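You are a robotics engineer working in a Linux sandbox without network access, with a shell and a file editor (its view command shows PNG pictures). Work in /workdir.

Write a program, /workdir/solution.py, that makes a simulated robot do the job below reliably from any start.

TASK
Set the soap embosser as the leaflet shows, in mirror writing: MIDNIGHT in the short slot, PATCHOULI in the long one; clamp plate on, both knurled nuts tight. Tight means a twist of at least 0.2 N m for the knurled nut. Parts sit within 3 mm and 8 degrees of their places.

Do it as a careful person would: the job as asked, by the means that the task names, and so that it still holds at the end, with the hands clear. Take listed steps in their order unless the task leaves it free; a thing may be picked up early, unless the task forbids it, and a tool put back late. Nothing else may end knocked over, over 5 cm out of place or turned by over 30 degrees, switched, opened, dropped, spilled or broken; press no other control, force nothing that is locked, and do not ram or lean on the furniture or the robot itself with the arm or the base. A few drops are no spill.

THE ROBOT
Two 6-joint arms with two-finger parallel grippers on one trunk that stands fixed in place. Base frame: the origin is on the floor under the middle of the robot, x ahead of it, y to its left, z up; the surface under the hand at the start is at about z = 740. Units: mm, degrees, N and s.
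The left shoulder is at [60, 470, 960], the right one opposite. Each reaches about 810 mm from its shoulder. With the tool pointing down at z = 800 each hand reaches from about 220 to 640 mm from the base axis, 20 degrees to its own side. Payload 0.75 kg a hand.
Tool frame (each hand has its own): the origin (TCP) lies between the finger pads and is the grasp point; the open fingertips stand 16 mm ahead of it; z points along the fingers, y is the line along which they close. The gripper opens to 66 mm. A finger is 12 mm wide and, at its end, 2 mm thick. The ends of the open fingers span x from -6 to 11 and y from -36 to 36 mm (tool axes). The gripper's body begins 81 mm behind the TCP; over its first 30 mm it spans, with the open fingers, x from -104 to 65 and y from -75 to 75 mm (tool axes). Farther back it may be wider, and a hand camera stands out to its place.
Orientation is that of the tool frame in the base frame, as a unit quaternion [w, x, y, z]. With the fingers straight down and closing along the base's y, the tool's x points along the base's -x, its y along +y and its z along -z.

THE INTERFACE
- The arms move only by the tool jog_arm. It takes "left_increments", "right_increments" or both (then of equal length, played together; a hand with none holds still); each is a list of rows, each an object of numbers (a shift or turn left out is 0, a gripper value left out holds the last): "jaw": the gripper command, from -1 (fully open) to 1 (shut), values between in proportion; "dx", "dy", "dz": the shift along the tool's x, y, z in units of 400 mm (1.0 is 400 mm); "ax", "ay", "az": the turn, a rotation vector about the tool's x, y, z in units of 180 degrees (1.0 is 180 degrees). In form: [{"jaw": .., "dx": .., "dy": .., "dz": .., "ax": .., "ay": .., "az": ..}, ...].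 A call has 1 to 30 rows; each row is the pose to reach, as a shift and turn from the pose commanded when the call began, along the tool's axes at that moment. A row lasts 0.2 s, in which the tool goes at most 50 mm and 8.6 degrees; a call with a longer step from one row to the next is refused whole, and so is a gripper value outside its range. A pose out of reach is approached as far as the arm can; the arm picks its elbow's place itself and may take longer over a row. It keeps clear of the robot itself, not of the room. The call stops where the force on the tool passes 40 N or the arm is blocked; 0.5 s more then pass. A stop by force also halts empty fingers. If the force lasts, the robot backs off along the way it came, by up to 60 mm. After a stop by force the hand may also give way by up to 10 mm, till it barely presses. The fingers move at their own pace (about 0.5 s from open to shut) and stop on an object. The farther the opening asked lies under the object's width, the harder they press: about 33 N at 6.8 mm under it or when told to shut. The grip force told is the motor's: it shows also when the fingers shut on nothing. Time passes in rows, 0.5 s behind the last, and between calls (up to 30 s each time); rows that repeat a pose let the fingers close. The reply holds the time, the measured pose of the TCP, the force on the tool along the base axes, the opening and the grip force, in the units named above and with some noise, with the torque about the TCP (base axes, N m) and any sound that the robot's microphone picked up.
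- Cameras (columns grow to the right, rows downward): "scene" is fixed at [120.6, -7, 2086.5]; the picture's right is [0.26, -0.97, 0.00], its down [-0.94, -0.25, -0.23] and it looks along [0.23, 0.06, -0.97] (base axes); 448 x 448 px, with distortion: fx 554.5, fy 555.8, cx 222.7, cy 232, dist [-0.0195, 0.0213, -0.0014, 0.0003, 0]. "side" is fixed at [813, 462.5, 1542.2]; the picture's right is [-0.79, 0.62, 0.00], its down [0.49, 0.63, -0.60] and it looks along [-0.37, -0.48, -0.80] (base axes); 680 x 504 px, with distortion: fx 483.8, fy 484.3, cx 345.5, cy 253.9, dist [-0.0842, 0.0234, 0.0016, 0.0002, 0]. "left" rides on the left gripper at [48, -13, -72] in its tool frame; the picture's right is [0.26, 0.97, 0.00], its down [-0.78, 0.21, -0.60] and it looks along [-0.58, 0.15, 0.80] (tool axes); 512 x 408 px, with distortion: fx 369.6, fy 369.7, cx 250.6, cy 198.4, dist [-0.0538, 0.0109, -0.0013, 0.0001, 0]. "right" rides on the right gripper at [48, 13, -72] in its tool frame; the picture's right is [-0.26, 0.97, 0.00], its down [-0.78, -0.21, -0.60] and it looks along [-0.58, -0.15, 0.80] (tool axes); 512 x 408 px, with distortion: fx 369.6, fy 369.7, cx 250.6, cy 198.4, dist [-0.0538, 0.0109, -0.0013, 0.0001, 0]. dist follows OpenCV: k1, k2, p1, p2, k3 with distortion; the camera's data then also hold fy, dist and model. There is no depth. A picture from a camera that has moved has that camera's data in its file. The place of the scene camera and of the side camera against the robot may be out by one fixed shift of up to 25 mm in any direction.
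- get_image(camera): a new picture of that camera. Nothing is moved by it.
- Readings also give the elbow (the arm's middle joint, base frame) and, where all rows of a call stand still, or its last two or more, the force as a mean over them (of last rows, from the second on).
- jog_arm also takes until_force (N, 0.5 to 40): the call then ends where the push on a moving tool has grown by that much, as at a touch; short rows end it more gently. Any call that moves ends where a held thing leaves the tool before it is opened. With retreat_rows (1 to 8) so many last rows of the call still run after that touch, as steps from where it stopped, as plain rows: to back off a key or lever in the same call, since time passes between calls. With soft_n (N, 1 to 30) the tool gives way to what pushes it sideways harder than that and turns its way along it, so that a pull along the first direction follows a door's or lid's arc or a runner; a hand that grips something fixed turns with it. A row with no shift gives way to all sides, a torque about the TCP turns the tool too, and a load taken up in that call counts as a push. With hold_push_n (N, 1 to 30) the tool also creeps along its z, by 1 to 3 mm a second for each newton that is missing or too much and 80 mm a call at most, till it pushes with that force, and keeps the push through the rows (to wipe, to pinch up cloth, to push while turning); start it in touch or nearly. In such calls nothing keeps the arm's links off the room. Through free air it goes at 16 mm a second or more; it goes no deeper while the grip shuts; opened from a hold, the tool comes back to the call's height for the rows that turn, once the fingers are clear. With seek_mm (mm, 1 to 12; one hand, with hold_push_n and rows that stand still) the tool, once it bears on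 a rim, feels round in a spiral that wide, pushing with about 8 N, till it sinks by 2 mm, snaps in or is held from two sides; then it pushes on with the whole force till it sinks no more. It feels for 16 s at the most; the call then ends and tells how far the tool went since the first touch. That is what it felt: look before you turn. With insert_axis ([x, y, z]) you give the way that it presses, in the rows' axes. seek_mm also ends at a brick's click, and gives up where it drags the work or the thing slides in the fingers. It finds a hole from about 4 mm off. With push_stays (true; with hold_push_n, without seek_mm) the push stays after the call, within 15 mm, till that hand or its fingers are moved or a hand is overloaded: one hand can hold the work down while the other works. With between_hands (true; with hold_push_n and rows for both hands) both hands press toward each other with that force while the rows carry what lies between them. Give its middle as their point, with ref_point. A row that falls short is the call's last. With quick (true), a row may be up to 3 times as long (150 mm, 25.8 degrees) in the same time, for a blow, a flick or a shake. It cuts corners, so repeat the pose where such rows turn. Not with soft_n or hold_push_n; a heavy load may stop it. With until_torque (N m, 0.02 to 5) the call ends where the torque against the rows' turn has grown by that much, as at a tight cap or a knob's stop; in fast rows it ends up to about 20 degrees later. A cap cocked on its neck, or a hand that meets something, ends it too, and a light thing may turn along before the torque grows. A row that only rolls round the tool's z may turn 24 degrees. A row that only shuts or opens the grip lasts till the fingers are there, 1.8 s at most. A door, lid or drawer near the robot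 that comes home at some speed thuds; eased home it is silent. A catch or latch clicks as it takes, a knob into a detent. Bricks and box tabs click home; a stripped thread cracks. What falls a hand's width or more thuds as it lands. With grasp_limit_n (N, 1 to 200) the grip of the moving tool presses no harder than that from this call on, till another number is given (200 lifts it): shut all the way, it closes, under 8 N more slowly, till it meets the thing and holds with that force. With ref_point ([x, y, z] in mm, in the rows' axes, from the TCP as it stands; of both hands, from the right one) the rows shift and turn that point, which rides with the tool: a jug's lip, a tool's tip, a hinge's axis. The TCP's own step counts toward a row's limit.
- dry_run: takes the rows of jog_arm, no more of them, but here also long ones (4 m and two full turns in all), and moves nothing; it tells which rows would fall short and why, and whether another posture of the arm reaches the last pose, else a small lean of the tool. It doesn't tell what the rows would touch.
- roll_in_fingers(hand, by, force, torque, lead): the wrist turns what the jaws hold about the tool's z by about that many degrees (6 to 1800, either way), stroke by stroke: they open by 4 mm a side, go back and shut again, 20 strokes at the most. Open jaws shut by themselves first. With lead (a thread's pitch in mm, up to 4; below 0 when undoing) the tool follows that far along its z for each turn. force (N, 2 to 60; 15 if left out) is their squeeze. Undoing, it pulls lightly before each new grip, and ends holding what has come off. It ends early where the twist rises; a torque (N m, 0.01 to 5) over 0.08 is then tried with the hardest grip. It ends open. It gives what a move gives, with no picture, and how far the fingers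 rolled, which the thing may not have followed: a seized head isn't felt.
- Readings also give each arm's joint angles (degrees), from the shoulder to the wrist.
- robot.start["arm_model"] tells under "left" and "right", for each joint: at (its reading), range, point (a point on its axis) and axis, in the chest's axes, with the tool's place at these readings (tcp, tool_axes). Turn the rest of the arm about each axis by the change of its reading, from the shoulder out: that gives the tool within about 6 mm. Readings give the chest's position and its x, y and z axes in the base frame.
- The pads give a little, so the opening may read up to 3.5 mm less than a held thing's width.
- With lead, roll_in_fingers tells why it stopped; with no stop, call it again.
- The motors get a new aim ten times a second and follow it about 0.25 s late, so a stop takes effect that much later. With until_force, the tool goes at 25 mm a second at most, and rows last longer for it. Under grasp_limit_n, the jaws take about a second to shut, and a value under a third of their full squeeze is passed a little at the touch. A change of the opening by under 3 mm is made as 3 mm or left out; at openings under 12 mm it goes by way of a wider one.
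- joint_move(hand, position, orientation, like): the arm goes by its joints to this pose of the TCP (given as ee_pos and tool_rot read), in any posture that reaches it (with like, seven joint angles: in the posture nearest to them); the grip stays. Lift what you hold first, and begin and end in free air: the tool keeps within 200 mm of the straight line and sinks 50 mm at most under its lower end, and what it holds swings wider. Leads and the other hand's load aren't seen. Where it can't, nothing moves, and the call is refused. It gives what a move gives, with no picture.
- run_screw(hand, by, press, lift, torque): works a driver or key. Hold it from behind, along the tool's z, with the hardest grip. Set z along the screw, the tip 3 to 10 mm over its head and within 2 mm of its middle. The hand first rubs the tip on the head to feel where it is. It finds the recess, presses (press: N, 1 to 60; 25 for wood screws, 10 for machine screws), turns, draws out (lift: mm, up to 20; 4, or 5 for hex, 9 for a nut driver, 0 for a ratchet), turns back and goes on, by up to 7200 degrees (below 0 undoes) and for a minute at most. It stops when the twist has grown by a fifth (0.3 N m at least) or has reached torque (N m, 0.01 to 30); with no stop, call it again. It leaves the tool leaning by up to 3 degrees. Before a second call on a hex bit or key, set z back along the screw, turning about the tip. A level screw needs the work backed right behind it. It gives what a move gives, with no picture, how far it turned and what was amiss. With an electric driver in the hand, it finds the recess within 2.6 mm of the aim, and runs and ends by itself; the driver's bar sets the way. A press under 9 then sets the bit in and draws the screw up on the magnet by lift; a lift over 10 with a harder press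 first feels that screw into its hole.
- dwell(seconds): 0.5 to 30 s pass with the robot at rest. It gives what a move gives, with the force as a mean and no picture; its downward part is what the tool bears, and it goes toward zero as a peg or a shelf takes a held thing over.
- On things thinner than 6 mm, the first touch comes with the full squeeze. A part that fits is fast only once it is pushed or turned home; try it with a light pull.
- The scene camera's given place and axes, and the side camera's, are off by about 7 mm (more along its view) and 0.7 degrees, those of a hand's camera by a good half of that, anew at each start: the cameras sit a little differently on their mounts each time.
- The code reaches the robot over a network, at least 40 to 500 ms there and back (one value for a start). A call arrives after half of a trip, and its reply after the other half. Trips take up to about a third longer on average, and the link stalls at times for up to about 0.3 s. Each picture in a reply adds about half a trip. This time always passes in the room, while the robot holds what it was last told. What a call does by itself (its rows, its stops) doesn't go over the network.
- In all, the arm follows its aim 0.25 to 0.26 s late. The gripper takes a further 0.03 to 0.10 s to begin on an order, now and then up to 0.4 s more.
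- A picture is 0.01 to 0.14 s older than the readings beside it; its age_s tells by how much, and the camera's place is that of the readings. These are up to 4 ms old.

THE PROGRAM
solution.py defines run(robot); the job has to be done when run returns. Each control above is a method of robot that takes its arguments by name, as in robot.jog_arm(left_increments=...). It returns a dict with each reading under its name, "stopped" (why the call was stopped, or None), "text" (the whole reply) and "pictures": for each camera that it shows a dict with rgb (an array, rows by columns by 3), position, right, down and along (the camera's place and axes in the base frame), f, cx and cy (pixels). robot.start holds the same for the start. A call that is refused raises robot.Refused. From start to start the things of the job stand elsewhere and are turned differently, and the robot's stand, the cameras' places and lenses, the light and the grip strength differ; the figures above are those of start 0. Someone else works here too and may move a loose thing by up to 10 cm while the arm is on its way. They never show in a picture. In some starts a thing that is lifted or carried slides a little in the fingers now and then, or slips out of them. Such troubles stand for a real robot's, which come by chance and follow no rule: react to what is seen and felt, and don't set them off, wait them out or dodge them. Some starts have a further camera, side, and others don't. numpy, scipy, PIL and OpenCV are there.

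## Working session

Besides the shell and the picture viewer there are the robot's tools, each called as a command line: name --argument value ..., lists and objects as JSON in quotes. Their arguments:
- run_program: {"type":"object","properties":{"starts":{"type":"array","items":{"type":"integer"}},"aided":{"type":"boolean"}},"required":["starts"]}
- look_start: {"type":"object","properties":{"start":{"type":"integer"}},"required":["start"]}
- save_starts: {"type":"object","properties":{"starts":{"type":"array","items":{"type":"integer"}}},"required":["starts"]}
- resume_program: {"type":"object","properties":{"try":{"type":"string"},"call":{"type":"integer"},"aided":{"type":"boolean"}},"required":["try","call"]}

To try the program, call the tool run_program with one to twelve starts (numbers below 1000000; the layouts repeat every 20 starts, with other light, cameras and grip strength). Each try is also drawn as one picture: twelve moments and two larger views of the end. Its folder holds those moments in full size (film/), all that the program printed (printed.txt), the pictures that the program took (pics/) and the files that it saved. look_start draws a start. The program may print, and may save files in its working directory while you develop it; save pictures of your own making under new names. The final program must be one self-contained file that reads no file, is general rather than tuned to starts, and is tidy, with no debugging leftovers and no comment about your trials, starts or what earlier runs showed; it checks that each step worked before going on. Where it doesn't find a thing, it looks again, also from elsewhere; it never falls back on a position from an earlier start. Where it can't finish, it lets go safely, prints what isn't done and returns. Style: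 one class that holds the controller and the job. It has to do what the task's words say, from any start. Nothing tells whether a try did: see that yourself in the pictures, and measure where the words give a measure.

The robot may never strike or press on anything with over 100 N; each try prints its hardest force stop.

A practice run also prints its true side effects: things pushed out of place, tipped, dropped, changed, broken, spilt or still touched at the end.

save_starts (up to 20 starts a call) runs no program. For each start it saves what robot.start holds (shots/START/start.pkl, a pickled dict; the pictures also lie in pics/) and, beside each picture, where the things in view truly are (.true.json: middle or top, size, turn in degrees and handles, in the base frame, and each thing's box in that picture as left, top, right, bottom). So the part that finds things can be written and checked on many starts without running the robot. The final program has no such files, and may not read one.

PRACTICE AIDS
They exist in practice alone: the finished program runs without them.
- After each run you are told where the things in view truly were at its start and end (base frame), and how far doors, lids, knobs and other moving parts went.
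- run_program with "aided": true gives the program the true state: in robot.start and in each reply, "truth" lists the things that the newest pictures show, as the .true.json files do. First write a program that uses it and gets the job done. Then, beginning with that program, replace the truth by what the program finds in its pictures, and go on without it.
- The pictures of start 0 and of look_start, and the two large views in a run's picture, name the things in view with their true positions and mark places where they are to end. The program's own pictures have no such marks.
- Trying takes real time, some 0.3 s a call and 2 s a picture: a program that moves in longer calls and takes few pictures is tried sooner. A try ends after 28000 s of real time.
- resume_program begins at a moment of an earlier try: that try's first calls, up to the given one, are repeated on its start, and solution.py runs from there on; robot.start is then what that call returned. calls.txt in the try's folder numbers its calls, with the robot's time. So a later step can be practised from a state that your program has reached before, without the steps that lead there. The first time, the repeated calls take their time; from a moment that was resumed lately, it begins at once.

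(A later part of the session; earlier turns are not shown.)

```bash
cd /workdir; sed -n 1,520p dev/emb.py
```

```text
"""Sets the soap embosser: two words in mirror writing, the clamp plate and two knurled nuts."""
from collections import Counter
from itertools import product
from types import SimpleNamespace as Record

import cv2
import numpy as np
from numpy.linalg import inv as invert
from scipy import ndimage
from scipy.optimize import least_squares
from scipy.spatial import ConvexHull
from scipy.spatial.transform import Rotation

TABLE_Z, BOARD_Z = 740.0, 748.0
SIDES = {"left": 1, "right": -1}
FULL_OPENING = 66.1
WORDS = {1: "MIDNIGHT", -1: "PATCHOULI"}
SPARE, PARTS = "E", 20
TIGHT = 0.2
ROUNDS = 4  # The nuts are tightened in turn, each of them twice.


# Poses are 4 x 4 matrices; lengths are in mm and angles in degrees.

def shift(x=0.0, y=0.0, z=0.0):
    return np.array([[1, 0, 0, x], [0, 1, 0, y], [0, 0, 1, z], [0, 0, 0, 1.0]])


def turn_y(degrees):
    c, s = np.cos(np.radians(degrees)), np.sin(np.radians(degrees))
    return np.array([[c, 0, s, 0], [0, 1, 0, 0], [-s, 0, c, 0], [0, 0, 0, 1.0]])


def turn_z(degrees):
    c, s = np.cos(np.radians(degrees)), np.sin(np.radians(degrees))
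    return np.array([[c, -s, 0, 0], [s, c, 0, 0], [0, 0, 1, 0], [0, 0, 0, 1.0]])


def twist(vector):
    """The pose made of a shift and a rotation vector."""
    pose = shift(*vector[:3])
    pose[:3, :3] = cv2.Rodrigues(np.radians(np.asarray(vector[3:], float)))[0]
    return pose


def untwist(pose):
    return np.r_[pose[:3, 3], Rotation.from_matrix(pose[:3, :3]).as_rotvec(degrees=True)]


def place(pose, points):
    return np.asarray(points) @ pose[:3, :3].T + pose[:3, 3]


def heading(vector):
    return np.degrees(np.arctan2(vector[1], vector[0]))


def pointing(yaw, tilt):
    """A tool that points down, leaning about its closing line; a tilt above 0 lowers the camera."""
    return turn_z(yaw) @ turn_y(180 - tilt)


def grid(xs, ys, zs=(0,)):
    return np.stack(np.meshgrid(xs, ys, zs, indexing="ij"), -1).reshape(-1, 3).astype(float)


def unit(vector):
    return np.asarray(vector) / np.linalg.norm(vector)


def angle(a, b):
    return np.degrees(np.arccos(np.clip(unit(a) @ unit(b), -1, 1)))


def apart(a, b):
    return np.linalg.norm(a[:3, 3] - b[:3, 3])


def level(pose, height):
    """A pose laid flat at a height."""
    return shift(*pose[:2, 3], height) @ turn_z(heading(pose[:, 0]))


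def swivelled(pose, degrees):
    """A pose turned about the vertical through its middle."""
    middle = shift(*pose[:3, 3])
    return middle @ turn_z(degrees) @ invert(middle) @ pose


def without(things, *some):
    return [thing for thing in things if not any(thing is one for one in some)]


# The arm, seen from its shoulder: waist, shoulder, elbow, forearm roll, wrist pitch, tool roll.

ELBOW, FOREARM, HAND_LENGTH = (60.0, 0.0, 300.0), 300.0, 199.8
JOINT_LOW = np.array([-170, -100, 24, -170, 8, -170])
JOINT_HIGH = np.array([170, 69.5, 172, 170, 122, 170])


def forward(side, q):
    return (turn_z(-side * q[0]) @ turn_y(q[1]) @ shift(*ELBOW) @ turn_y(q[2]) @ shift(z=FOREARM)
            @ turn_z(-side * q[3]) @ turn_y(q[4]) @ turn_z(-side * q[5]) @ shift(z=HAND_LENGTH))


def inverse(side, pose):
    """Joint angles for a tool pose; the elbow is stretched where the pose is out of reach."""
    wrist = pose[:3, 3] - HAND_LENGTH * pose[:3, 2]
    upper, crank = np.hypot(ELBOW[0], ELBOW[2]), np.arctan2(ELBOW[0], ELBOW[2])
    bend = np.arccos(np.clip((wrist @ wrist - upper ** 2 - FOREARM ** 2) / (2 * upper * FOREARM), -1, 1))
    lean = np.arctan2(np.hypot(*wrist[:2]), wrist[2])
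    lean -= np.arctan2(FOREARM * np.sin(bend), upper + FOREARM * np.cos(bend))
    rest = (turn_z(heading(wrist)) @ turn_y(np.degrees(lean + bend))).T @ pose
    return np.array([-side * heading(wrist), np.degrees(lean - crank), np.degrees(bend + crank),
                     -side * heading(rest[:, 2]), np.degrees(np.arccos(np.clip(rest[2, 2], -1, 1))),
                     -side * heading([-rest[2, 0], rest[2, 1]])])


def jacobian(side, q):
    """How the tool moves, in its own axes, for a degree of each joint."""
    back = invert(forward(side, q))
    return np.array([untwist(back @ forward(side, q + step)) for step in 0.01 * np.eye(6)]).T / 0.01


def leeway(q):
    """How many degrees the joints are from their nearest limit."""
    return min((q - JOINT_LOW).min(), (JOINT_HIGH - q).min())


# Shapes: the edges that a camera can find and the convex solids that hide things or are in the way.

def rectangle(half_x, half_y, z, x=0.0):
    return np.array([[x - half_x, -half_y, z], [x + half_x, -half_y, z],
                     [x + half_x, half_y, z], [x - half_x, half_y, z]], float)


def circle(radius, z, y=0.0, corners=12):
    angles = np.arange(corners) * 2 * np.pi / corners
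    return np.c_[radius * np.cos(angles), y + radius * np.sin(angles), np.full(corners, z)]


def outline(*rings):
    return [edge for ring in rings for edge in zip(ring, np.roll(ring, -1, 0))]


def make_shape(edges, bodies, spacing, **more):
    points, tangents = [], []
    for a, b in edges:
        length = np.linalg.norm(b - a)
        count = max(1, round(length / spacing))
        points += [a + (b - a) * (i + 0.75) / (count + 0.5) for i in range(count)]
        tangents += [(b - a) / length] * count
    bodies = [np.vstack(rings) for rings in bodies]
    solids = [np.unique(ConvexHull(body).equations.round(6), axis=0) for body in bodies]
    corners = np.vstack(bodies or points)
    return Record(points=np.array(points), tangents=np.array(tangents), solids=solids, bodies=bodies,
                  corners=corners, radius=np.linalg.norm(corners, axis=1).max(), **more)


SLOT_X, STUD_Y, FRAME_HEIGHT, SLOT_DEPTH, STUD_HEIGHT = 16.0, 101.0, 14.0, 6.0, 14.0
SLOT_HALF = {1: 57.3, -1: 64.3}
BLOCK_WIDTH, FOOT_WIDTH, FOOT_HEIGHT, BLOCK_HEIGHT = 14.0, 19.0, 5.8, 27.0
PLATE_WIDTH, PLATE_THICKNESS = 60.0, 4.0
NUT_RADIUS, NUT_HEAD, NUT_HEIGHT = 12.5, 8.8, 11.9


def board_shape():
    top, bottom = rectangle(120, 280, 0), rectangle(120, 280, TABLE_Z - BOARD_Z)
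    return make_shape(outline(top, bottom), [(top, bottom)], 12, face=top, holes=[])


def frame_shape():
    top, bottom = rectangle(32, 118, 0), rectangle(32, 118, -FRAME_HEIGHT)
    slots = [rectangle(10.8, half, 0, row * SLOT_X) for row, half in SLOT_HALF.items()]
    studs = [(circle(3, 0, y, 6), circle(3, STUD_HEIGHT, y, 6)) for y in (-STUD_Y, STUD_Y)]
    return make_shape(outline(top, *slots), [(top, bottom)] + studs, 5, face=top, holes=[], core=np.zeros((1, 3)),
                      turns=range(-4, 5))


def plate_shape():
    top, bottom = rectangle(PLATE_WIDTH / 2, 116, 0), rectangle(PLATE_WIDTH / 2, 116, -PLATE_THICKNESS)
    windows = [rectangle(7.65, half - 0.25, 0, row * SLOT_X) for row, half in SLOT_HALF.items()]
    bores = [circle(3.7, 0, y) for y in (-STUD_Y, STUD_Y)]
    return make_shape(outline(top, *windows, *bores), [(top, bottom)], 3.5, face=top, holes=windows,
                      core=np.zeros((1, 3)), width=PLATE_WIDTH, hold=(0, 0, -4.5),
                      closings=circle(1, 0, corners=2), turns=range(-4, 5))


def block_shape():
    """A letter block about its middle: x runs along the word, y up the letter, z towards the letter."""
    body, foot, top = BLOCK_WIDTH / 2, FOOT_WIDTH / 2, BLOCK_HEIGHT / 2
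    sole, instep = rectangle(body, foot, -top), rectangle(body, foot, FOOT_HEIGHT - top)
    ankle, shoulder = rectangle(body, body, FOOT_HEIGHT - top), rectangle(body, body, top - 2.2)
    crown = rectangle(body - 0.8, body - 0.8, top)
    edges = outline(sole, shoulder, crown) + outline(instep, ankle)[::2] + [*zip(sole, instep), *zip(ankle, shoulder)]
    attitudes = [turn_z(yaw) for yaw in range(0, 180, 10)]
    upside_down = [attitude @ turn_y(180) for attitude in attitudes]
    attitudes += [turn_z(yaw) @ turn_y(tilt) @ turn_z(roll) for yaw in range(0, 360, 10)
                  for tilt, roll in ((90, 0), (97, 90))]
    return make_shape(edges, [(sole, instep), (ankle, shoulder, crown)], 3.5, attitudes=[attitudes, upside_down],
                      core=grid((-2, 2), (-2, 2), (-4, 2, 8)), width=BLOCK_WIDTH, hold=(0, 0, 1.2),
                      closings=np.r_[np.eye(3), -np.eye(3)], turns=(-20, -10, 0, 10, 20))


def nut_shape():
    """A knurled nut about the middle of its head, the collar below."""
    top, bottom = circle(NUT_RADIUS, NUT_HEAD / 2, corners=28), circle(NUT_RADIUS, -NUT_HEAD / 2, corners=28)
    neck, sole = [circle(7.9, z, corners=14) for z in (-NUT_HEAD / 2, NUT_HEAD / 2 - NUT_HEIGHT)]
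    attitudes = [np.eye(4), turn_y(180)] + [turn_z(yaw) @ turn_y(tilt) for yaw in range(0, 360, 20)
                                            for tilt in (15, 30, 45, 60, 90, 150)]
    return make_shape(outline(top, bottom, sole, circle(3.3, NUT_HEAD / 2, corners=10)),
                      [(top, bottom), (neck, sole)], 3.5, attitudes=[attitudes], core=circle(7, 0),
                      width=2 * NUT_RADIUS, hold=(0, 0, -3.5), closings=circle(1, 0, corners=24), turns=(0,))


def stud_shape():
    """A stud from the plate's top up, as it is outlined for a camera that stands along x."""
    top = STUD_HEIGHT - PLATE_THICKNESS
    foot, shoulder, crown = circle(3, 0), circle(3, top - 1), circle(2, top)
    return make_shape([(foot[i], shoulder[i]) for i in (3, 9)] + outline(crown) + outline(shoulder)[3:9],
                      [(foot, shoulder, crown)], 0.8)


def battens_shape():
    return make_shape([], [[rectangle(39, 6, z) + [0, y, 0] for z in (-PLATE_THICKNESS, -16)] for y in (-84, 84)], 5)


BOARD, FRAME, PLATE, BLOCK, NUT = board_shape(), frame_shape(), plate_shape(), block_shape(), nut_shape()
STUD, BATTENS = stud_shape(), battens_shape()


def distance(points, thing):
    """About how far each point is from a thing; below 0 inside it."""
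    local = place(invert(thing.pose), points)
    return np.min([(local @ planes[:, :3].T + planes[:, 3]).max(-1) for planes in thing.shape.solids], 0)


def resting(shape, attitude, x, y, floor):
    return shift(x, y, floor - place(attitude, shape.corners)[:, 2].min()) @ attitude


# The hand in tool axes. A finger's sections give z, its span in x and its span outward from the opening.

FINGER = np.array([(16, -1, 8.5, 0, 2), (0, -7, 13.5, 0.5, 7), (-20, -15, 19, 1.5, 15.5),
                   (-40, -24, 29, 3, 24), (-55, -29, 32, 4, 25)])
HAND_BOXES = [((-22, -58, -74), (22, 58, -58)), ((-30, -76, -97), (30, 76, -74)), ((40, -27, -93), (67, 27, -70)),
              ((-102, -23, -125), (-85, 23, -105)), ((-112, -23, -150), (-38, 23, -122)),
              ((-45, -40, -220), (35, 40, -120))]
TIP = np.array([3.75, 0, 16])
PLATFORM_X, PLATFORM_Z, COLUMN_RADIUS = 210.0, 838.0, 112.0


def fingertips_shape(side):
    """The outline of the open fingers' ends as their hand's camera sees it, about the middle between the tips."""
    near = [(-10.05, -35.3, -8), (-1.15, -32.85, 16), (8.85, -32.95, 16), (13.35, -35.65, -8)]
    far = [(-9.8, 35.35, -8), (-1.05, 32.8, 16), (8.95, 32.75, 16), (13.65, 34.85, -8)]
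    chains = np.array([near, far]) * [1, side, 1] - TIP
    return make_shape([edge for chain in chains for edge in zip(chain, chain[1:])], [], 2)


def finger_sections(heights, across):
    sections = [[np.interp(-z, -FINGER[:, 0], column) for column in FINGER.T] for z in heights]
    return np.array([grid(np.linspace(low, high, across), (inner, outer), [z])
                     for z, low, high, inner, outer in sections])


def box_surface(low, high):
    points = grid(*[np.linspace(a, b, 2 + int((b - a) / 18)) for a, b in zip(low, high)])
    return points[((points == low) | (points == high)).any(1)]


FINGER_POINTS = finger_sections([16, 13, 10, 6, 2, -2, -7, -13, -20, -28, -37, -46, -55], 4).reshape(-1, 3)
PALM_POINTS = np.vstack([box_surface(*box) for box in HAND_BOXES])


def hand_points(opening):
    finger = FINGER_POINTS + [0, opening / 2, 0]
    return np.vstack([finger, finger * [1, -1, 1], PALM_POINTS])


def width_along(shape, closing):
    return BLOCK_HEIGHT + 1 if shape is BLOCK and abs(closing[2]) > 0.7 else shape.width


def grip_on(shape, pose, closing, tilt):
    """Where a thing lies in the tool when it is taken with the fingers closing along one of its own directions."""
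    across = pose[:3, :3] @ closing
    down = unit(across[2] * across - [0, 0, 1])
    tool = shift(*place(pose, shape.hold) + 2 * down)
    tool[:3, :3] = np.c_[np.cross(across, down), across, down]
    tool = tool @ turn_y(-tilt) @ shift(*-TIP)
    fingers = hand_points(width_along(shape, closing) + 8)[:2 * len(FINGER_POINTS)]
    if shape is BLOCK and abs(closing[1]) > 0.5:
        x, _, z = place(invert(pose) @ tool, fingers).T
        overlap = FOOT_HEIGHT + 2 - BLOCK_HEIGHT / 2 - z[abs(x) < BLOCK_WIDTH / 2 + 2].min()
        tool = shift(*max(0, overlap) * pose[:3, 2]) @ tool
    lowest = place(tool, fingers)[:, 2].min()
    limit = BOARD_Z + 0.3 if shape is PLATE else place(pose, shape.corners)[:, 2].min() + 2.5
    return invert(shift(*-down * max(0, limit - lowest)) @ tool) @ pose


def backed_off(tool, way):
    """A tool pose drawn back, half upward and half along the fingers."""
    return shift(*way * unit([0, 0, 1] - tool[:3, 2])) @ tool


# Pictures.

def colour_cast(hues):
    """The hue of grey things: the commonest one that has the board's wood a known way redder and yellower."""
    steps = np.arange(-0.6, 0.9, 0.01, dtype=np.float32)
    counts = ndimage.gaussian_filter(np.histogram2d(*hues.T, steps)[0], 2)
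    pairs = counts[:-20, :-18] * counts[20:, 18:]
    return steps[1:][list(np.unravel_index(pairs.argmax(), pairs.shape))]


def make_view(picture, white=None):
    """A picture with its camera and with how red and how yellow each pixel is, the colour cast taken out."""
    image = picture["rgb"].astype(np.float32)
    hues = -np.diff(np.log(cv2.GaussianBlur(image, (0, 0), 1.0) + 8))
    white = colour_cast(hues[image.max(2) > 60]) if white is None else white
    camera = shift(*picture["position"])
    axes = np.array([picture["right"], picture["down"], picture["along"]], float).T
    camera[:3, :3] = Rotation.from_matrix(axes).as_matrix()
    return Record(image=image, camera=camera, free=np.ones(image.shape[:2], np.float32), field=None,
                  red=hues[..., 0] - white[0], yellow=hues[..., 1] - white[1], white=white,
                  focal=np.array([picture["f"], picture.get("fy", picture["f"])]),
                  centre=np.array([picture["cx"], picture["cy"]]) - 0.5,
                  distortion=picture.get("dist", np.zeros(5)))


def project(view, points):
    """Pixels of points; those behind or far beside the camera land outside the picture."""
    local = (points - view.camera[:3, 3]) @ view.camera[:3, :3]
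    depth = np.maximum(local[..., 2], 1e-3)
    x, y = np.clip(local[..., 0] / depth, -2, 2), np.clip(local[..., 1] / depth, -2, 2)
    k1, k2, p1, p2, _ = view.distortion
    r2 = x * x + y * y
    scale = 1 + r2 * (k1 + r2 * k2)
    bent = np.stack([x * scale + 2 * p1 * x * y + p2 * (r2 + 2 * x * x),
                     y * scale + 2 * p2 * x * y + p1 * (r2 + 2 * y * y)], -1)
    return bent * view.focal + view.centre


def sample(image, pixels):
    """Image values at pixels of any shape, 0 outside the picture."""
    grid = pixels.reshape(len(pixels), -1, 2).astype(np.float32)
    return cv2.remap(image, grid, None, cv2.INTER_LINEAR).reshape(pixels.shape[:-1] + image.shape[2:])


def hidden(points, eye, thing_pose, shape):
    """Which points the shape's solids hide from the eye."""
    back = invert(thing_pose)
    points = place(back, points)
    rays = place(back, eye) - points
    rays /= np.linalg.norm(rays, axis=-1, keepdims=True)
    result = np.zeros(points.shape[:-1], bool)
    for planes in shape.solids:
        rate = rays @ planes[:, :3].T
        reach = -(points @ planes[:, :3].T + planes[:, 3] + 0.05) / np.where(rate == 0, 1e-9, rate)
        leave = np.where(rate >= 0, reach, np.inf).min(-1)
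        result |= leave - np.where(rate < 0, reach, 0).max(-1).clip(0) > 0.25
    return result


def edge_pixels(view, points, tangents):
    """Pixels of edge points, the edges' normals there, and how a shift of a point moves its edge."""
    pixels = project(view, points)
    slopes = np.stack([project(view, points + step) - pixels for step in 0.1 * np.eye(3)], -1) / 0.1
    along = np.einsum("nij,nj->ni", slopes, tangents)
    normals = along[:, ::-1] * [1, -1] / (np.linalg.norm(along, axis=1, keepdims=True) + 1e-9)
    return pixels, normals, np.einsum("ni,nij->nj", normals, slopes)


def find_edges(view, pixels, normals, radius):
    """How far along its normal each edge lies in the picture, and whether one was found."""
    steps = np.arange(-radius - 1.5, radius + 1.51, 0.5)
    across = np.array([-1.2, 0, 1.2])[:, None] * (normals[:, ::-1] * [1, -1])[:, None, None]
    lines = pixels[:, None, None] + steps[:, None, None] * normals[:, None, None] + across
    profile = sample(view.image, lines).mean(2)
    slope = np.linalg.norm(profile[:, 4:] - profile[:, :-4], axis=-1)
    contrast = slope / (np.linalg.norm(profile[:, 4:] + profile[:, :-4], axis=-1) / 2 + 25)
    peaks = (slope[:, 1:-1] >= slope[:, :-2]) & (slope[:, 1:-1] > slope[:, 2:])
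    score = peaks * contrast[:, 1:-1].clip(0, 0.4) * np.exp(-(steps[3:-3] / radius) ** 2)
    rows, best = np.arange(len(pixels)), score.argmax(1) + 1
    before, peak, after = slope[rows, best - 1], slope[rows, best], slope[rows, best + 1]
    offsets = steps[best + 2] + 0.25 * (before - after) / np.minimum(before - 2 * peak + after, -1e-6)
    return offsets.clip(-radius, radius), (score.max(1) > 0) & (contrast[rows, best] > 0.04)


def visible(view, points, things):
    seen = sample(view.free, project(view, points)) > 0.99
    for thing in things:
        if seen.any():
            seen[seen] = ~hidden(points[seen], view.camera[:3, 3], thing.pose, thing.shape)
    return seen


def match_edges(view, shape, pose, radius, seen):
    """Pairs the shape's visible edge points with edges of the picture."""
    points = shape.points[seen]
    pixels, normals, slopes = edge_pixels(view, place(pose, points), shape.tangents[seen] @ pose[:3, :3].T)
    offsets, found = find_edges(view, pixels, normals, radius)
    slopes = slopes @ pose[:3, :3]
    effect = np.c_[slopes, np.radians(np.cross(points, slopes))]
    return Record(points=points[found], pixels=(pixels + normals * offsets[:, None])[found],
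                  normals=normals[found], offsets=offsets[found], effect=effect[found])


def fit(shape, guess, views, doubt, radii, others=(), axes=np.eye(4)):
    """Refines a pose on the shape's edges. Doubt is the guess's spread along and about the given axes."""
    root = np.kron(np.eye(2), axes[:3, :3].T @ guess[:3, :3]) / np.reshape(doubt, (6, 1))
    prior = root.T @ root
    result = Record(shape=shape, pose=guess, score=0.0, count=0, spread=np.asarray(doubt, float), letters=None)
    for radius in radii:
        points = place(result.pose, shape.points)
        masks = [visible(view, points, [result, *others]) for view in views]
        result.count = sum(mask.sum() for mask in masks)
        if result.count < 8:
            result.score = 0.0
            break
        matches = [match_edges(view, shape, result.pose, radius, mask)
                   for view, mask in zip(views, masks) if mask.any()]
        effect = np.vstack([match.effect for match in matches])
        offsets = np.concatenate([match.offsets for match in matches])
        moved, step = untwist(invert(guess) @ result.pose), np.zeros(6)
        for scale in np.maximum(radius / np.arange(2, 7), 0.5):
            weights = (0.5 / scale / (1 + ((offsets - effect @ step) / scale) ** 2)) ** 2
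            information = effect.T @ (effect * weights[:, None]) + prior
            step = np.linalg.solve(information, effect.T @ (weights * offsets) - prior @ moved)
        result.pose = result.pose @ twist(step)
        result.score = np.exp(-(offsets - effect @ step) ** 2).sum() / result.count
        result.spread = np.sqrt(np.diag(np.linalg.inv(information)))
    return result


def edge_field(view):
    """How strong an edge each pixel lies on, as a vector of twice the edge's angle."""
    if view.field is None:
        smooth = cv2.GaussianBlur(view.image, (0, 0), 0.8)
        dx, dy = cv2.Sobel(smooth, -1, 1, 0, scale=0.25), cv2.Sobel(smooth, -1, 0, 1, scale=0.25)
        field = np.dstack([(dx * dx - dy * dy).sum(2), (2 * dx * dy).sum(2)])
        power = np.linalg.norm(field, axis=2) + 1e-6
        contrast = np.sqrt(power) / (np.linalg.norm(smooth, axis=2) + 25)
        strength = contrast ** 2 / (contrast ** 2 + 0.12 ** 2)
        view.field = cv2.GaussianBlur(field * (view.free * strength / power)[..., None], (0, 0), 0.8)
    return view.field


def search_edges(shape, poses, offsets, views, others, keep):
    """Tries each pose at each offset and gives the few whose edges agree best with the pictures."""
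    results = []
    for pose in poses:
        points, tangents = place(pose, shape.points), shape.tangents @ pose[:3, :3].T
        total, count = np.zeros(len(offsets)), 10
        for view in views:
            seen = visible(view, points, [Record(pose=pose, shape=shape), *others])
            if seen.any():
                pixels, normals, _ = edge_pixels(view, points[seen], tangents[seen])
                moves = project(view, pose[:3, 3] + offsets) - project(view, pose[:3, 3])
                nx, ny = normals.T
                field = sample(edge_field(view), pixels + moves[:, None]).reshape(len(offsets), -1)
                total += field @ np.c_[nx * nx - ny * ny, 2 * nx * ny].ravel()
                count += len(pixels)
        for other in others:
            total[distance(place(pose, shape.core) + offsets[:, None], other).min(1) < 3] = -count
        results.append((total.max() / count, shift(*offsets[total.argmax()]) @ pose))
    chosen = []
    for _, pose in sorted(results, key=lambda result: -result[0]):
        gaps = [untwist(invert(other) @ pose) for other in chosen]
        if all(np.linalg.norm(gap[:3]) > 3 or np.linalg.norm(gap[3:]) > 18 for gap in gaps):
            chosen.append(pose)
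        if len(chosen) == keep:
            break
    return chosen


def colour_of(view, shape):
    """From -1 to 1, how much each pixel looks like the face of the board, the plate or the frame."""
    wood, teal = np.clip((view.red - 0.08) / 0.05, -1, 1), np.clip((-view.red - 0.13) / 0.06, -1, 1)
    return view.free * (wood if shape is BOARD else teal if shape is PLATE else -np.maximum(wood, teal))


def search_face(views, shape, guess, span, turns):
    """Finds where near a guess the shape's face and its rim best match the pictures' colours."""
    cell, rim = 2.0, 12
    half = np.ceil((shape.face[2, :2] + rim) / cell).astype(int)
    x, y = np.meshgrid(*[np.arange(-n, n + 1) * cell for n in half], indexing="ij")
    face, *holes = [(x > r[0, 0]) & (x < r[2, 0]) & (abs(y) < r[2, 1]) for r in [shape.face, *shape.holes]]
    template = np.where(face & ~np.any(holes, 0), 1, -1).astype(np.float32)
    extra = int(span / cell)
    size = int(np.linalg.norm(half + extra))
    steps = np.arange(-size, size + 1) * cell
    points = place(guess, grid(steps, steps)).reshape(len(steps), -1, 3)
    pixels = [project(view, points) for view in views]
    colour = sum(sample(colour_of(view, shape), seen) for view, seen in zip(views, pixels))
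    colour /= np.maximum(1, sum(sample(view.free, seen) for view, seen in zip(views, pixels)))
    window = grid(*[np.arange(-n, n + 1) for n in half + extra]).reshape(2 * (half[0] + extra) + 1, -1, 3)
    results = []
    for yaw in turns:
        turned = sample(colour, place(turn_z(yaw), window)[..., 1::-1] + size)
        _, score, _, (j, i) = cv2.minMaxLoc(cv2.matchTemplate(turned, template, cv2.TM_CCORR))
        pose = guess @ turn_z(yaw) @ shift((i - extra) * cell, (j - extra) * cell)
        results.append(Record(shape=shape, pose=pose, score=score / template.size))
    return max(results, key=lambda found: found.score)


def arc(first, last, half_width=3.8, half_height=4.7, x=0.0, y=0.0):
    angles = np.radians(np.linspace(first, last, 17))
    return list(zip(x + half_width * np.cos(angles), y + half_height * np.sin(angles)))


STROKES = {
    "A": [[(-4, -4.7), (0, 4.7), (4, -4.7)], [(-2.6, -1.7), (2.6, -1.7)]],
    "C": [arc(45, 315)],
    "D": [[(-3.1, 4.7), (-3.1, -4.7), *arc(-90, 90, 4.5, x=-1), (-3.1, 4.7)]],
    "E": [[(3.3, 4.7), (-3.3, 4.7), (-3.3, -4.7), (3.3, -4.7)], [(-3.3, 0), (2.2, 0)]],
    "G": [[*arc(50, 354), (0.5, -0.5)]],
    "H": [[(-3.5, 4.7), (-3.5, -4.7)], [(3.5, 4.7), (3.5, -4.7)], [(-3.5, 0), (3.5, 0)]],
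    "I": [[(0, 4.7), (0, -4.7)], [(-2, 4.7), (2, 4.7)], [(-2, -4.7), (2, -4.7)]],
```

```bash
cd /workdir; sed -n 520,960p dev/emb.py
```

```text
    "I": [[(0, 4.7), (0, -4.7)], [(-2, 4.7), (2, 4.7)], [(-2, -4.7), (2, -4.7)]],
    "L": [[(-3.1, 4.7), (-3.1, -4.7), (3.3, -4.7)]],
    "M": [[(-3.9, -4.7), (-3.9, 4.7), (0, -1.9), (3.9, 4.7), (3.9, -4.7)]],
    "N": [[(-3.5, -4.7), (-3.5, 4.7), (3.5, -4.7), (3.5, 4.7)]],
    "O": [arc(0, 360)],
    "P": [[(-3.1, -4.7), (-3.1, 4.7), *arc(90, -90, 4, 2.75, -0.7, 1.95), (-3.1, -0.8)]],
    "T": [[(-3.9, 4.7), (3.9, 4.7)], [(0, 4.7), (0, -4.7)]],
    "U": [[(-3.5, 4.7), *arc(180, 360, 3.5, 3.4, y=-1.3), (3.5, 4.7)]],
}
LETTERS, RELIEF = "".join(STROKES), 1.5


def letter_template(letter, slant):
    """A mirrored letter in relief as it covers its block's top, seen at a slant; 4 pixels to the mm."""
    canvas = np.zeros((201, 201), np.uint8)
    for height in np.linspace(0, RELIEF, 4):
        lines = [np.round(16 * (np.array(line) * [-1, 1] - slant * height) + 100).astype(np.int32)
                 for line in STROKES[letter]]
        cv2.polylines(canvas, lines, False, 255, 28)
    return cv2.GaussianBlur(canvas.T.astype(np.float32), (0, 0), 7)[::4, ::4]


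def read_letter(pose, views):
    """How well each letter matches a block's top, as the block stands and half turned; None if unseen."""
    steps = np.arange(-7, 7.1, 0.25)
    points = place(pose, grid(steps, steps, [BLOCK_HEIGHT / 2])).reshape(len(steps), -1, 3)
    scores, weights = [], []
    for view in views:
        ray = place(invert(pose), view.camera[:3, 3]) - [0, 0, BLOCK_HEIGHT / 2]
        facing, pixels = ray[2] / np.linalg.norm(ray), project(view, points)
        if facing > 0.45 and sample(view.free, pixels[8:-8, 8:-8]).min() > 0.5:
            dark = -sample(view.image, pixels).mean(2)
            scores.append([[cv2.matchTemplate(np.ascontiguousarray(dark[::way, ::way]),
                                              letter_template(letter, way * ray[:2] / ray[2]),
                                              cv2.TM_CCOEFF_NORMED).max() for way in (1, -1)] for letter in LETTERS])
            weights.append(facing ** 3 / np.linalg.norm(ray))
    return np.average(scores, 0, weights) if scores else None


def tint(thing, views):
    """The share of a block's or nut's picture that has its colour, ivory or brass, or that glares."""
    heights = (-9, -4, 1, 6) if thing.shape is BLOCK else (-2, 2)
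    inside, right, count = place(thing.pose, grid((-5, 0, 5), (-5, 0, 5), heights)), 0, 5
    for view in views:
        pixels = project(view, inside)
        red, yellow, free = [sample(layer, pixels) for layer in (view.red, view.yellow, view.free)]
        ivory = (red > -0.04) & (red < 0.125) & (yellow > 0.06) & (yellow < 0.4)
        glare = sample(view.image, pixels).min(-1) > 215
        right += (free * (glare | (ivory if thing.shape is BLOCK else yellow > 0.35))).sum()
        count += free.sum()
    return right / count


def shows_sole(pose, views):
    """Whether the face of a block that is taken for its sole is blank indeed."""
    points = place(pose, grid(range(-4, 5), range(-4, 5), [-BLOCK_HEIGHT / 2]))
    patches = [sample(view.image, project(view, points)).mean(1) for view in views
               if sample(view.free, project(view, points)).min() > 0.5]
    return bool(patches) and np.median([patch.std() / (patch.mean() + 1) for patch in patches]) < 0.06


def judge(thing, views):
    """Reads a found thing's letter and rates, from 0 to 1, how sure it is to be what it seems."""
    thing.letters = read_letter(thing.pose, views) if thing.shape is BLOCK else None
    likeness = tint(thing, views) / 0.6
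    if thing.shape is BLOCK and upright(thing):
        likeness = 0.7 * min(1, likeness) if thing.letters is None else (thing.letters.max() - 0.25) / 0.6
    elif thing.shape is BLOCK and thing.pose[2, 2] < -0.94:
        likeness *= shows_sole(thing.pose, views)
    thing.merit = thing.score * min(1, likeness) * min(1, thing.count / 60)
    return thing


def upright(thing):
    return thing.pose[2, 2] > 0.94


def reading(thing):
    """The letter that a block has clearly been read as, if any."""
    if thing.letters is None:
        return None
    second, best = np.sort(thing.letters.max(1))[-2:]
    return LETTERS[thing.letters.max(1).argmax()] if best > max(0.72, second + 0.015) else None


def blank_out(view, points, margin):
    """Marks what the hull of some points covers in a view as not to be looked at."""
    covered = np.zeros(view.free.shape, np.uint8)
    for group in points:
        cv2.fillConvexPoly(covered, cv2.convexHull(project(view, group).round().astype(np.int32)), 1)
    view.free = view.free * (cv2.dilate(covered, np.ones((2 * margin + 1,) * 2, np.uint8)) == 0)
    view.field = None


class Embosser:
    """The robot's controller and the job."""

    # Joint offsets, the shoulder's shift and lean, the camera's shift and turn about the fingertips.
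    CALIBRATION_DOUBT = np.array([1.5, 1, 1, 3, 3, 3, 6, 6, 5, 0.5, 0.5, 0.15, 0.15, 0.15, 0.4, 0.4, 0.4])
    # A joint sticks within a band about its aim. The band's middle, then its half width: each as a
    # constant and as so much for 100 mm of the hand's lever on that joint.
    BAND = np.array([[0, 0, 0, 0, 0.1, 0], [0, 0.26, 0.14, 0.5, 0.4, 0],
                     [0.22, 0.1, 0.15, 0.2, 0.15, 0.28], [0, 0.135, 0.1, 0, 0, 0]])
    TILTS = (0, -12, 12, -20, 20, -28, 28, 34, -40, -45, 45, 50)
    SKEWS = (0, -20, 20)
    MAP_CELL, MAP_MARGIN = 6.0, 720.0
    ASIDE = 260.0
    WRIST_FRICTION = 0.06
    # How unwilling each joint is to make a fine correction.
    RELUCTANCE = np.array([6, 6, 3, 1.5, 1.5, 0.3])

    def __init__(self, robot):
        self.robot = robot
        self.readings = dict(robot.start)
        self.arms = {name: self.make_arm(name) for name in SIDES}
        self.board = self.frame = self.plate = self.battens = self.home = self.clutter = self.busy = None
        self.loose, self.rows = [], {row: [] for row in WORDS}
        self.surveyed = self.plate_on = self.at_home = False
        self.attempt, self.mishaps, self.lost, self.scans, self.rounds = None, [], [], 0, 0

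    def make_arm(self, name):
        start = self.robot.start
        shoulder = shift(*np.round(start["chest position"]) + start["arm_model"][name]["point"][1])
        view = make_view(start["pictures"][name])
        mount = invert(self.reported(name)) @ view.camera
        return Record(name=name, side=SIDES[name], shoulder=shoulder, white=view.white,
                      told_mount=mount, mount=mount, calibration=np.zeros(17),
                      command=None, in_step=False, opening=FULL_OPENING, held=None, grip=None, source=None, nut=None,
                      band=np.zeros(12), band_doubt=np.diag(np.repeat([0.2, 0.07], 6) ** 2))

    # Where the hands truly are.

    def reported(self, name):
        w, x, y, z = self.readings[name + "_tool_rot"]
        pose = shift(*self.readings[name + "_ee_pos"])
        pose[:3, :3] = Rotation.from_quat([x, y, z, w]).as_matrix()
        return pose

    def opening(self, arm):
        return self.readings[arm.name + "_opening"]

    def joints(self, arm):
        """The joint readings, their rounding mended with the help of the tool's pose."""
        q = np.delete(self.readings[arm.name + "_joint angles"], 2)
        slopes = 0.3 * jacobian(arm.side, q)
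        miss = 0.3 * untwist(invert(arm.shoulder @ forward(arm.side, q)) @ self.reported(arm.name))
        return q + np.linalg.solve(slopes.T @ slopes + np.eye(6), slopes.T @ miss)

    def base(self, arm):
        return arm.shoulder @ twist(np.r_[arm.calibration[6:11], 0])

    def tool(self, arm, q=None):
        q = self.joints(arm) if q is None else q
        return self.base(arm) @ forward(arm.side, q + arm.calibration[:6])

    def mount(self, arm):
        return shift(*TIP) @ twist(arm.calibration[11:]) @ shift(*-TIP) @ arm.mount

    def solve(self, arm, pose):
        return inverse(arm.side, invert(self.base(arm)) @ pose) - arm.calibration[:6]

    # Moving.

    def call(self, control, **arguments):
        reply = getattr(self.robot, control)(**arguments)
        self.readings.update(reply)
        return reply

    def resync(self, arm):
        """Makes the commanded pose known again by commanding the present one outright."""
        q = self.joints(arm)
        arm.command = q - self.lag(arm, q, 0)
        pose = arm.shoulder @ forward(arm.side, arm.command)
        x, y, z, w = Rotation.from_matrix(pose[:3, :3]).as_quat().tolist()
        try:
            self.call("joint_move", hand=arm.name, position=pose[:3, 3].tolist(), orientation=[w, x, y, z],
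                      like=self.readings[arm.name + "_joint angles"])
        except self.robot.Refused:
            arm.command = q
        arm.in_step = True

    def play(self, arm, commands, opening=None, **options):
        """Sends joint commands as rows; tells whether they ran to their end."""
        arm.opening = arm.opening if opening is None else float(np.clip(opening, 0, FULL_OPENING))
        for first in range(0, len(commands), 30):
            back, rows = invert(forward(arm.side, arm.command)), []
            for q in commands[first:first + 30]:
                step = untwist(back @ forward(arm.side, q)) / [400, 400, 400, 180, 180, 180]
                rows.append(dict(zip(("dx", "dy", "dz", "ax", "ay", "az"), step.tolist()),
                                 jaw=1 - 2 * arm.opening / FULL_OPENING))
            reply = self.call("jog_arm", **{arm.name + "_increments": rows}, **options)
            arm.command = q
            if reply["stopped"] or "short" in reply["text"]:
                arm.command, arm.in_step = self.joints(arm), False
                if arm.held and self.opening(arm) < arm.held.shape.width - 7:
                    raise RuntimeError("it slipped out of the fingers")
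                return False
        return True

    def lag(self, arm, q, ways):
        """How far each joint stays off its aim while it moves in this way: up (1), down (-1) or not at all (0)."""
        slopes = jacobian(arm.side, q)
        levers = -(np.degrees(slopes[:3].T) + np.cross(slopes[3:].T, [0, 0, -110])) @ forward(arm.side, q)[2, :3] / 100
        middle = self.BAND[0] + self.BAND[1] * levers + arm.band[:6]
        return middle - ways * (self.BAND[2] + self.BAND[3] * abs(levers) + arm.band[6:])

    def learn_lag(self, arm, ways):
        """Corrects the joints' bands by where a slow, free move has ended: one step of a Kalman filter."""
        q, moved = self.joints(arm), ways != 0
        scatter = np.linalg.solve(jacobian(arm.side, q), np.diag(np.repeat([0.35, 0.2], 3)))[moved]
        slopes = np.c_[np.eye(6), -np.diag(ways)][moved]
        spread = slopes @ arm.band_doubt @ slopes.T + scatter @ scatter.T + 0.05 ** 2 * np.eye(moved.sum())
        gain = arm.band_doubt @ slopes.T @ np.linalg.inv(spread)
        arm.band = (arm.band + gain @ (q - arm.command - self.lag(arm, q, ways))[moved]).clip(-0.6, 0.6)
        arm.band_doubt -= gain @ slopes @ arm.band_doubt

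    def drive(self, arm, waypoints, pace=44.0, free=True, **options):
        """Moves through joint waypoints, so many mm a row, aiming each joint ahead by its lag."""
        commands, q, ways = [arm.command], self.joints(arm), np.zeros(6)
        change = min(0.15, 0.03 + 0.01 * abs(waypoints[-1] - q).max())
        arm.band_doubt += np.diag(np.repeat([change, change / 5], 6) ** 2)
        for goal in waypoints:
            moving = abs(goal - q) > 0.03
            ways, goal = np.where(moving, np.sign(goal - q), ways), np.where(moving, goal, q)
            rows = self.rows_between(arm, q, goal, pace, min(8.0, pace / 2.5))
            lags = np.linspace(self.lag(arm, q, ways), self.lag(arm, goal, ways), len(rows) + 1)[1:]
            for row, lag in zip(rows, lags):
                commands += self.rows_between(arm, commands[-1], row - lag, 49, 8.5)
            q = goal
        done = self.play(arm, commands[1:] + commands[-1:] * (3 if pace > 20 else 1), **options)
        if done and free and pace < 20 and moving.any():
            self.learn_lag(arm, ways * moving)
        return done

    def slide(self, arm, *poses, pace=8.0, **options):
        """Moves the tool slowly along straight lines through some poses."""
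        waypoints, last = [], self.tool(arm)
        for pose in poses:
            way = untwist(invert(last) @ pose)
            count = 1 + int(np.linalg.norm(way) / 14)
            waypoints += [self.solve(arm, last @ twist(way * (i + 1) / count)) for i in range(count)]
            last = pose
        return self.drive(arm, np.clip(waypoints, JOINT_LOW - 1, JOINT_HIGH + 1), pace, **options)

    def settle(self, arm, pose, tolerance, point=np.eye(4), tries=5):
        """Brings the tool to a pose in small steps, by the wrist where it can, which moves most finely.

        The tolerance counts along and about the axes of a point that rides with the tool."""
        for tried in range(tries + 1):
            q = self.joints(arm)
            here = self.tool(arm, q) @ point
            miss = untwist(invert(here) @ pose @ point) / tolerance
            if abs(miss).max() < 1 or tried == tries:
                return abs(miss).max() < 1
            slopes = np.array([untwist(invert(here) @ self.tool(arm, q + step) @ point)
                               for step in 0.01 * np.eye(6)]).T / 0.01 / np.reshape(tolerance, (6, 1))
            step = np.linalg.solve(slopes.T @ slopes + np.diag(self.RELUCTANCE), slopes.T @ miss)
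            self.drive(arm, [q + step], 8)

    @staticmethod
    def rows_between(arm, start, goal, pace, turn):
        count = 1
        while True:
            rows = np.linspace(start, goal, count + 1)
            poses = [forward(arm.side, q) for q in rows]
            steps = np.array([untwist(invert(a) @ b) for a, b in zip(poses, poses[1:])])
            load = max(np.linalg.norm(steps[:, :3], axis=1).max() / pace,
                       np.linalg.norm(steps[:, 3:], axis=1).max() / turn)
            if load <= 1:
                return list(rows[1:])
            count = int(count * load) + 1

    def fitted(self):
        """The blocks in the slots and the nuts on the studs."""
        return self.rows[1] + self.rows[-1] + [arm.nut for arm in self.arms.values() if arm.nut]

    def obstacles(self):
        large = [thing for thing in (self.board, self.frame, self.plate, self.battens) if thing]
        return large + self.loose + self.fitted()

    def crowding(self, points, things, room=3.0):
        """How badly some points crowd the table, the robot's body, the clutter and the given things."""
        gaps = [points[:, 2].min() - TABLE_Z, np.maximum(points[:, 0] - PLATFORM_X, points[:, 2] - PLATFORM_Z).min()]
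        gaps += [np.hypot(*(points - arm.shoulder[:3, 3]).T[:2]).min() - COLUMN_RADIUS for arm in self.arms.values()]
        low = points[points[:, 2] < 800 + room]
        for thing in things:
            near = low[np.linalg.norm(low - thing.pose[:3, 3], axis=1) < thing.shape.radius + room]
            if len(near):
                gaps.append(distance(near, thing).min())
        cost = (np.clip(room - np.array(gaps), 0, None) ** 2).sum()
        if self.clutter is not None:
            heights = sample(self.clutter, (points[:, 1::-1] + self.MAP_MARGIN) / self.MAP_CELL)
            cost += np.clip(TABLE_Z + heights - points[:, 2], 0, 30)[heights > 1].sum() / 150
        return cost

    def route(self, arm, goal, height):
        """Joint waypoints to a goal that keep the tool above a height on the way, as far as it can reach."""
        ends = [self.raised(arm, q, height) for q in (self.joints(arm), goal)]
        floors = np.linspace(*[self.tool(arm, q)[2, 3] for q in ends], 9)
        return [self.raised(arm, q, floor - 10) for q, floor in zip(np.linspace(*ends, 9), floors)] + [goal]

    def raised(self, arm, q, height):
        pose = self.tool(arm, q)
        if pose[2, 3] < height:
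            q = np.clip(self.solve(arm, shift(z=height - pose[2, 3]) @ pose), JOINT_LOW, JOINT_HIGH)
        return q

    def travel(self, arm, pose, **options):
        """Goes to a pose over the lowest way that is clear."""
        if not arm.in_step:
            self.resync(arm)
        points, things, routes = hand_points(self.opening(arm)), without(self.obstacles(), arm.held), []
        if arm.held:
            points = np.vstack([points, place(arm.grip, arm.held.shape.points)])
        for height in (835, 875, 920, 970):
            route = self.route(arm, self.solve(arm, pose), height)
            between = [q for a, b in zip(route[:-2], route[1:-1]) for q in np.linspace(a, b, 3)[1:]]
            cost = sum(self.crowding(place(self.tool(arm, q), points), things, 12) for q in between)
            routes.append((cost + height / 100, route))
            if cost < 0.5:
                break
        if not self.drive(arm, min(routes, key=lambda entry: entry[0])[1], **options):
            raise RuntimeError("the arm was stopped on its way")

    def park(self, arm):
        self.travel(arm, arm.shoulder @ shift(240, 20 * arm.side, 30) @ pointing(0, 0))

    # Looking.

    def look(self, arm):
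        view = make_view(self.call("get_image", camera=arm.name)["pictures"][arm.name], arm.white)
        view.arm, view.matches = arm, []
        view.joints = inverse(arm.side, invert(arm.shoulder) @ view.camera @ invert(arm.told_mount))
        view.camera = self.mount(arm)
        sections = finger_sections(FINGER[:, 0], 2) + [0, self.opening(arm) / 2 + 0.6 * bool(arm.held), 0]
        blank_out(view, [np.linspace(a, b, 3).reshape(-1, 3) * [1, sign, 1]
                         for a, b in zip(sections, sections[1:]) for sign in (-1, 1)], 2)
        view.free[:4] = view.free[-4:] = view.free[:, :4] = view.free[:, -4:] = 0
        view.camera = self.tool(arm, view.joints) @ self.mount(arm)
        return view

    def find_fingers(self, arm):
        """Learns how a hand's camera sits on its mount from where it sees the fingertips; tells whether it could."""
        view = make_view(self.call("get_image", camera=arm.name)["pictures"][arm.name], arm.white)
        view.camera, shape, steps = arm.told_mount, fingertips_shape(arm.side), np.arange(-14, 14.1, 0.4)
        poses = [shift(*TIP + depth * view.camera[:3, 2]) for depth in np.arange(-24, 24.1, 1)]
        guesses = search_edges(shape, poses, grid(steps, steps) @ view.camera[:3, :3].T, [view], [], 3)
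        found = max((fit(shape, guess, [view], [2, 2, 2, 0.4, 0.4, 0.4], (5, 3, 2, 2)) for guess in guesses),
                    key=lambda found: found.score)
        self.note("fingers", arm.name, found.score, untwist(invert(shift(*TIP)) @ found.pose))
        if found.score > 0.7:
            arm.mount = shift(*TIP) @ invert(found.pose) @ arm.told_mount
        return found.score > 0.7

    def high_viewpoint(self, arm, target, swing, tilt):
        """A pose well above everything that sees the target, as near to the wished angles as reach allows."""
        outward, options = heading(target - arm.shoulder[:3, 3]), []
        for yaw in range(-120, 121, 15):
            for lean in range(-35, 26, 5):
                pose = pointing(outward + yaw, lean)
                camera = pose @ self.mount(arm)
                span = max(250, (target[2] + camera[2, 3] - 910) / camera[2, 2])
                pose[:3, 3] = target - camera[:3, 3] - span * camera[:3, 2]
                if leeway(self.solve(arm, pose)) > 0 and 230 < pose[0, 3] < self.board.pose[0, 3] + 110:
                    options.append((abs(yaw - swing * arm.side) + 3 * abs(lean - tilt), pose))
        return min(options, key=lambda option: option[0])[1] if options else None

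    def find_layout(self):
        """Rough poses of board, frame and plate from the camera overhead."""
        view = make_view(self.call("get_image", camera="scene")["pictures"]["scene"])
        layouts = []
        for landmark in (PLATE, BOARD):
            guess = search_face([view], landmark, shift(450, 0, BOARD_Z), 320, range(-90, 90, 2)).pose
            board = search_face([view], BOARD, guess, 100, range(-20, 21, 2))
            layouts.append([board] + [search_face([view], shape, board.pose @ shift(z=height), 110, range(-30, 31, 2))
                                      for shape, height in ((FRAME, FRAME_HEIGHT), (PLATE, 16))])
        self.board, self.frame, self.plate = max(layouts, key=lambda things: sum(thing.score for thing in things))

    def register(self, view):
        """Finds frame and plate in a view whose camera is not well known yet."""
        for thing in (self.frame, self.plate):
            found = fit(thing.shape, thing.pose, [view], [3, 3, 3, 1, 1, 1], (5, 3, 2, 2))
            if found.score < 0.7:
                rough = search_face([view], thing.shape, thing.pose, 50, range(-10, 11, 2)).pose
                found = fit(thing.shape, rough, [view], [6, 6, 10, 3, 3, 2], (10, 8, 6, 4, 3, 2, 2))
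            found = max((fit(thing.shape, found.pose @ shift(y=along), [view], [3, 3, 6, 2, 2, 1], (5, 4, 3, 2))
                         for along in range(-18, 19, 3)), key=lambda found: found.score)
            if found.score > 0.6 and found.count > 70:
                seen = visible(view, place(found.pose, thing.shape.points), [found])
                view.matches.append((thing, match_edges(view, thing.shape, found.pose, 2, seen)))

    def adjust(self, views):
        """Fits both arms' calibration and the poses of board, frame and plate to the matched edges."""
        arms, things = list(self.arms.values()), [self.board, self.frame, self.plate]
        guesses = [thing.pose for thing in things]
        doubt = np.r_[np.tile(self.CALIBRATION_DOUBT, 2), 30, 30, 3, np.tile([4, 4, 2], 3)]

        def errors(x):
            for arm, values in zip(arms, x[:34].reshape(2, -1)):
                arm.calibration = values
            together, *own = [shift(dx, dy) @ turn_z(yaw) for dx, dy, yaw in x[34:].reshape(4, 3)]
            for thing, guess, move in zip(things, guesses, own):
                thing.pose = guesses[0] @ together @ invert(guesses[0]) @ guess @ move
            parts = [x / doubt]
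            for view in views:
                view.camera = self.tool(view.arm, view.joints) @ self.mount(view.arm)
                for thing, match in view.matches:
                    miss = ((project(view, place(thing.pose, match.points)) - match.pixels) * match.normals).sum(1)
                    parts.append(0.5 * miss / (1 + miss * miss) ** 0.25)
            return np.concatenate(parts)

        start = np.r_[arms[0].calibration, arms[1].calibration, np.zeros(12)]
        errors(least_squares(errors, start, x_scale=doubt, ftol=1e-3, max_nfev=15).x)

    def align(self, view):
        """Corrects a view's camera by the edges of board, frame and plate; tells whether they agree with it."""
        things, points, tangents = [self.board, self.frame, self.plate], [], []
        wrist = view.camera @ invert(self.mount(view.arm)) @ shift(z=-HAND_LENGTH)
        for thing in things:
            seen = visible(view, place(thing.pose, thing.shape.points), things + self.fitted())
            local = invert(wrist) @ thing.pose
            points.append(place(local, thing.shape.points[seen]))
            tangents.append(thing.shape.tangents[seen] @ local[:3, :3].T)
        scene = Record(points=np.vstack(points), tangents=np.vstack(tangents), solids=[])
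        if len(scene.points) < 15:
            return True
        found = max((fit(scene, wrist, [view], [2, 2, 2, 0.7, 0.7, 0.7], radii)
                     for radii in ((12, 9, 6, 4, 3, 2), (6, 4, 3, 2), (3, 2))), key=lambda found: found.score)
        view.camera = wrist @ invert(found.pose) @ view.camera
        return found.score > 0.5

    def calibrate(self):
        """Looks the board over with both hands and learns from that how the arms truly stand."""
        views = []
        middle = (self.frame.pose[:3, 3] + self.plate.pose[:3, 3]) / 2
        for arm in self.arms.values():
            self.use(arm)
            angles = ((0, -15), (60, -20), (105, -5), (30, 10), (-45, -25), (-75, 0))
            poses = [self.high_viewpoint(arm, middle, swing, tilt) for swing, tilt in angles]
            poses = [pose for pose in poses if pose is not None]
            for pose in poses:
```

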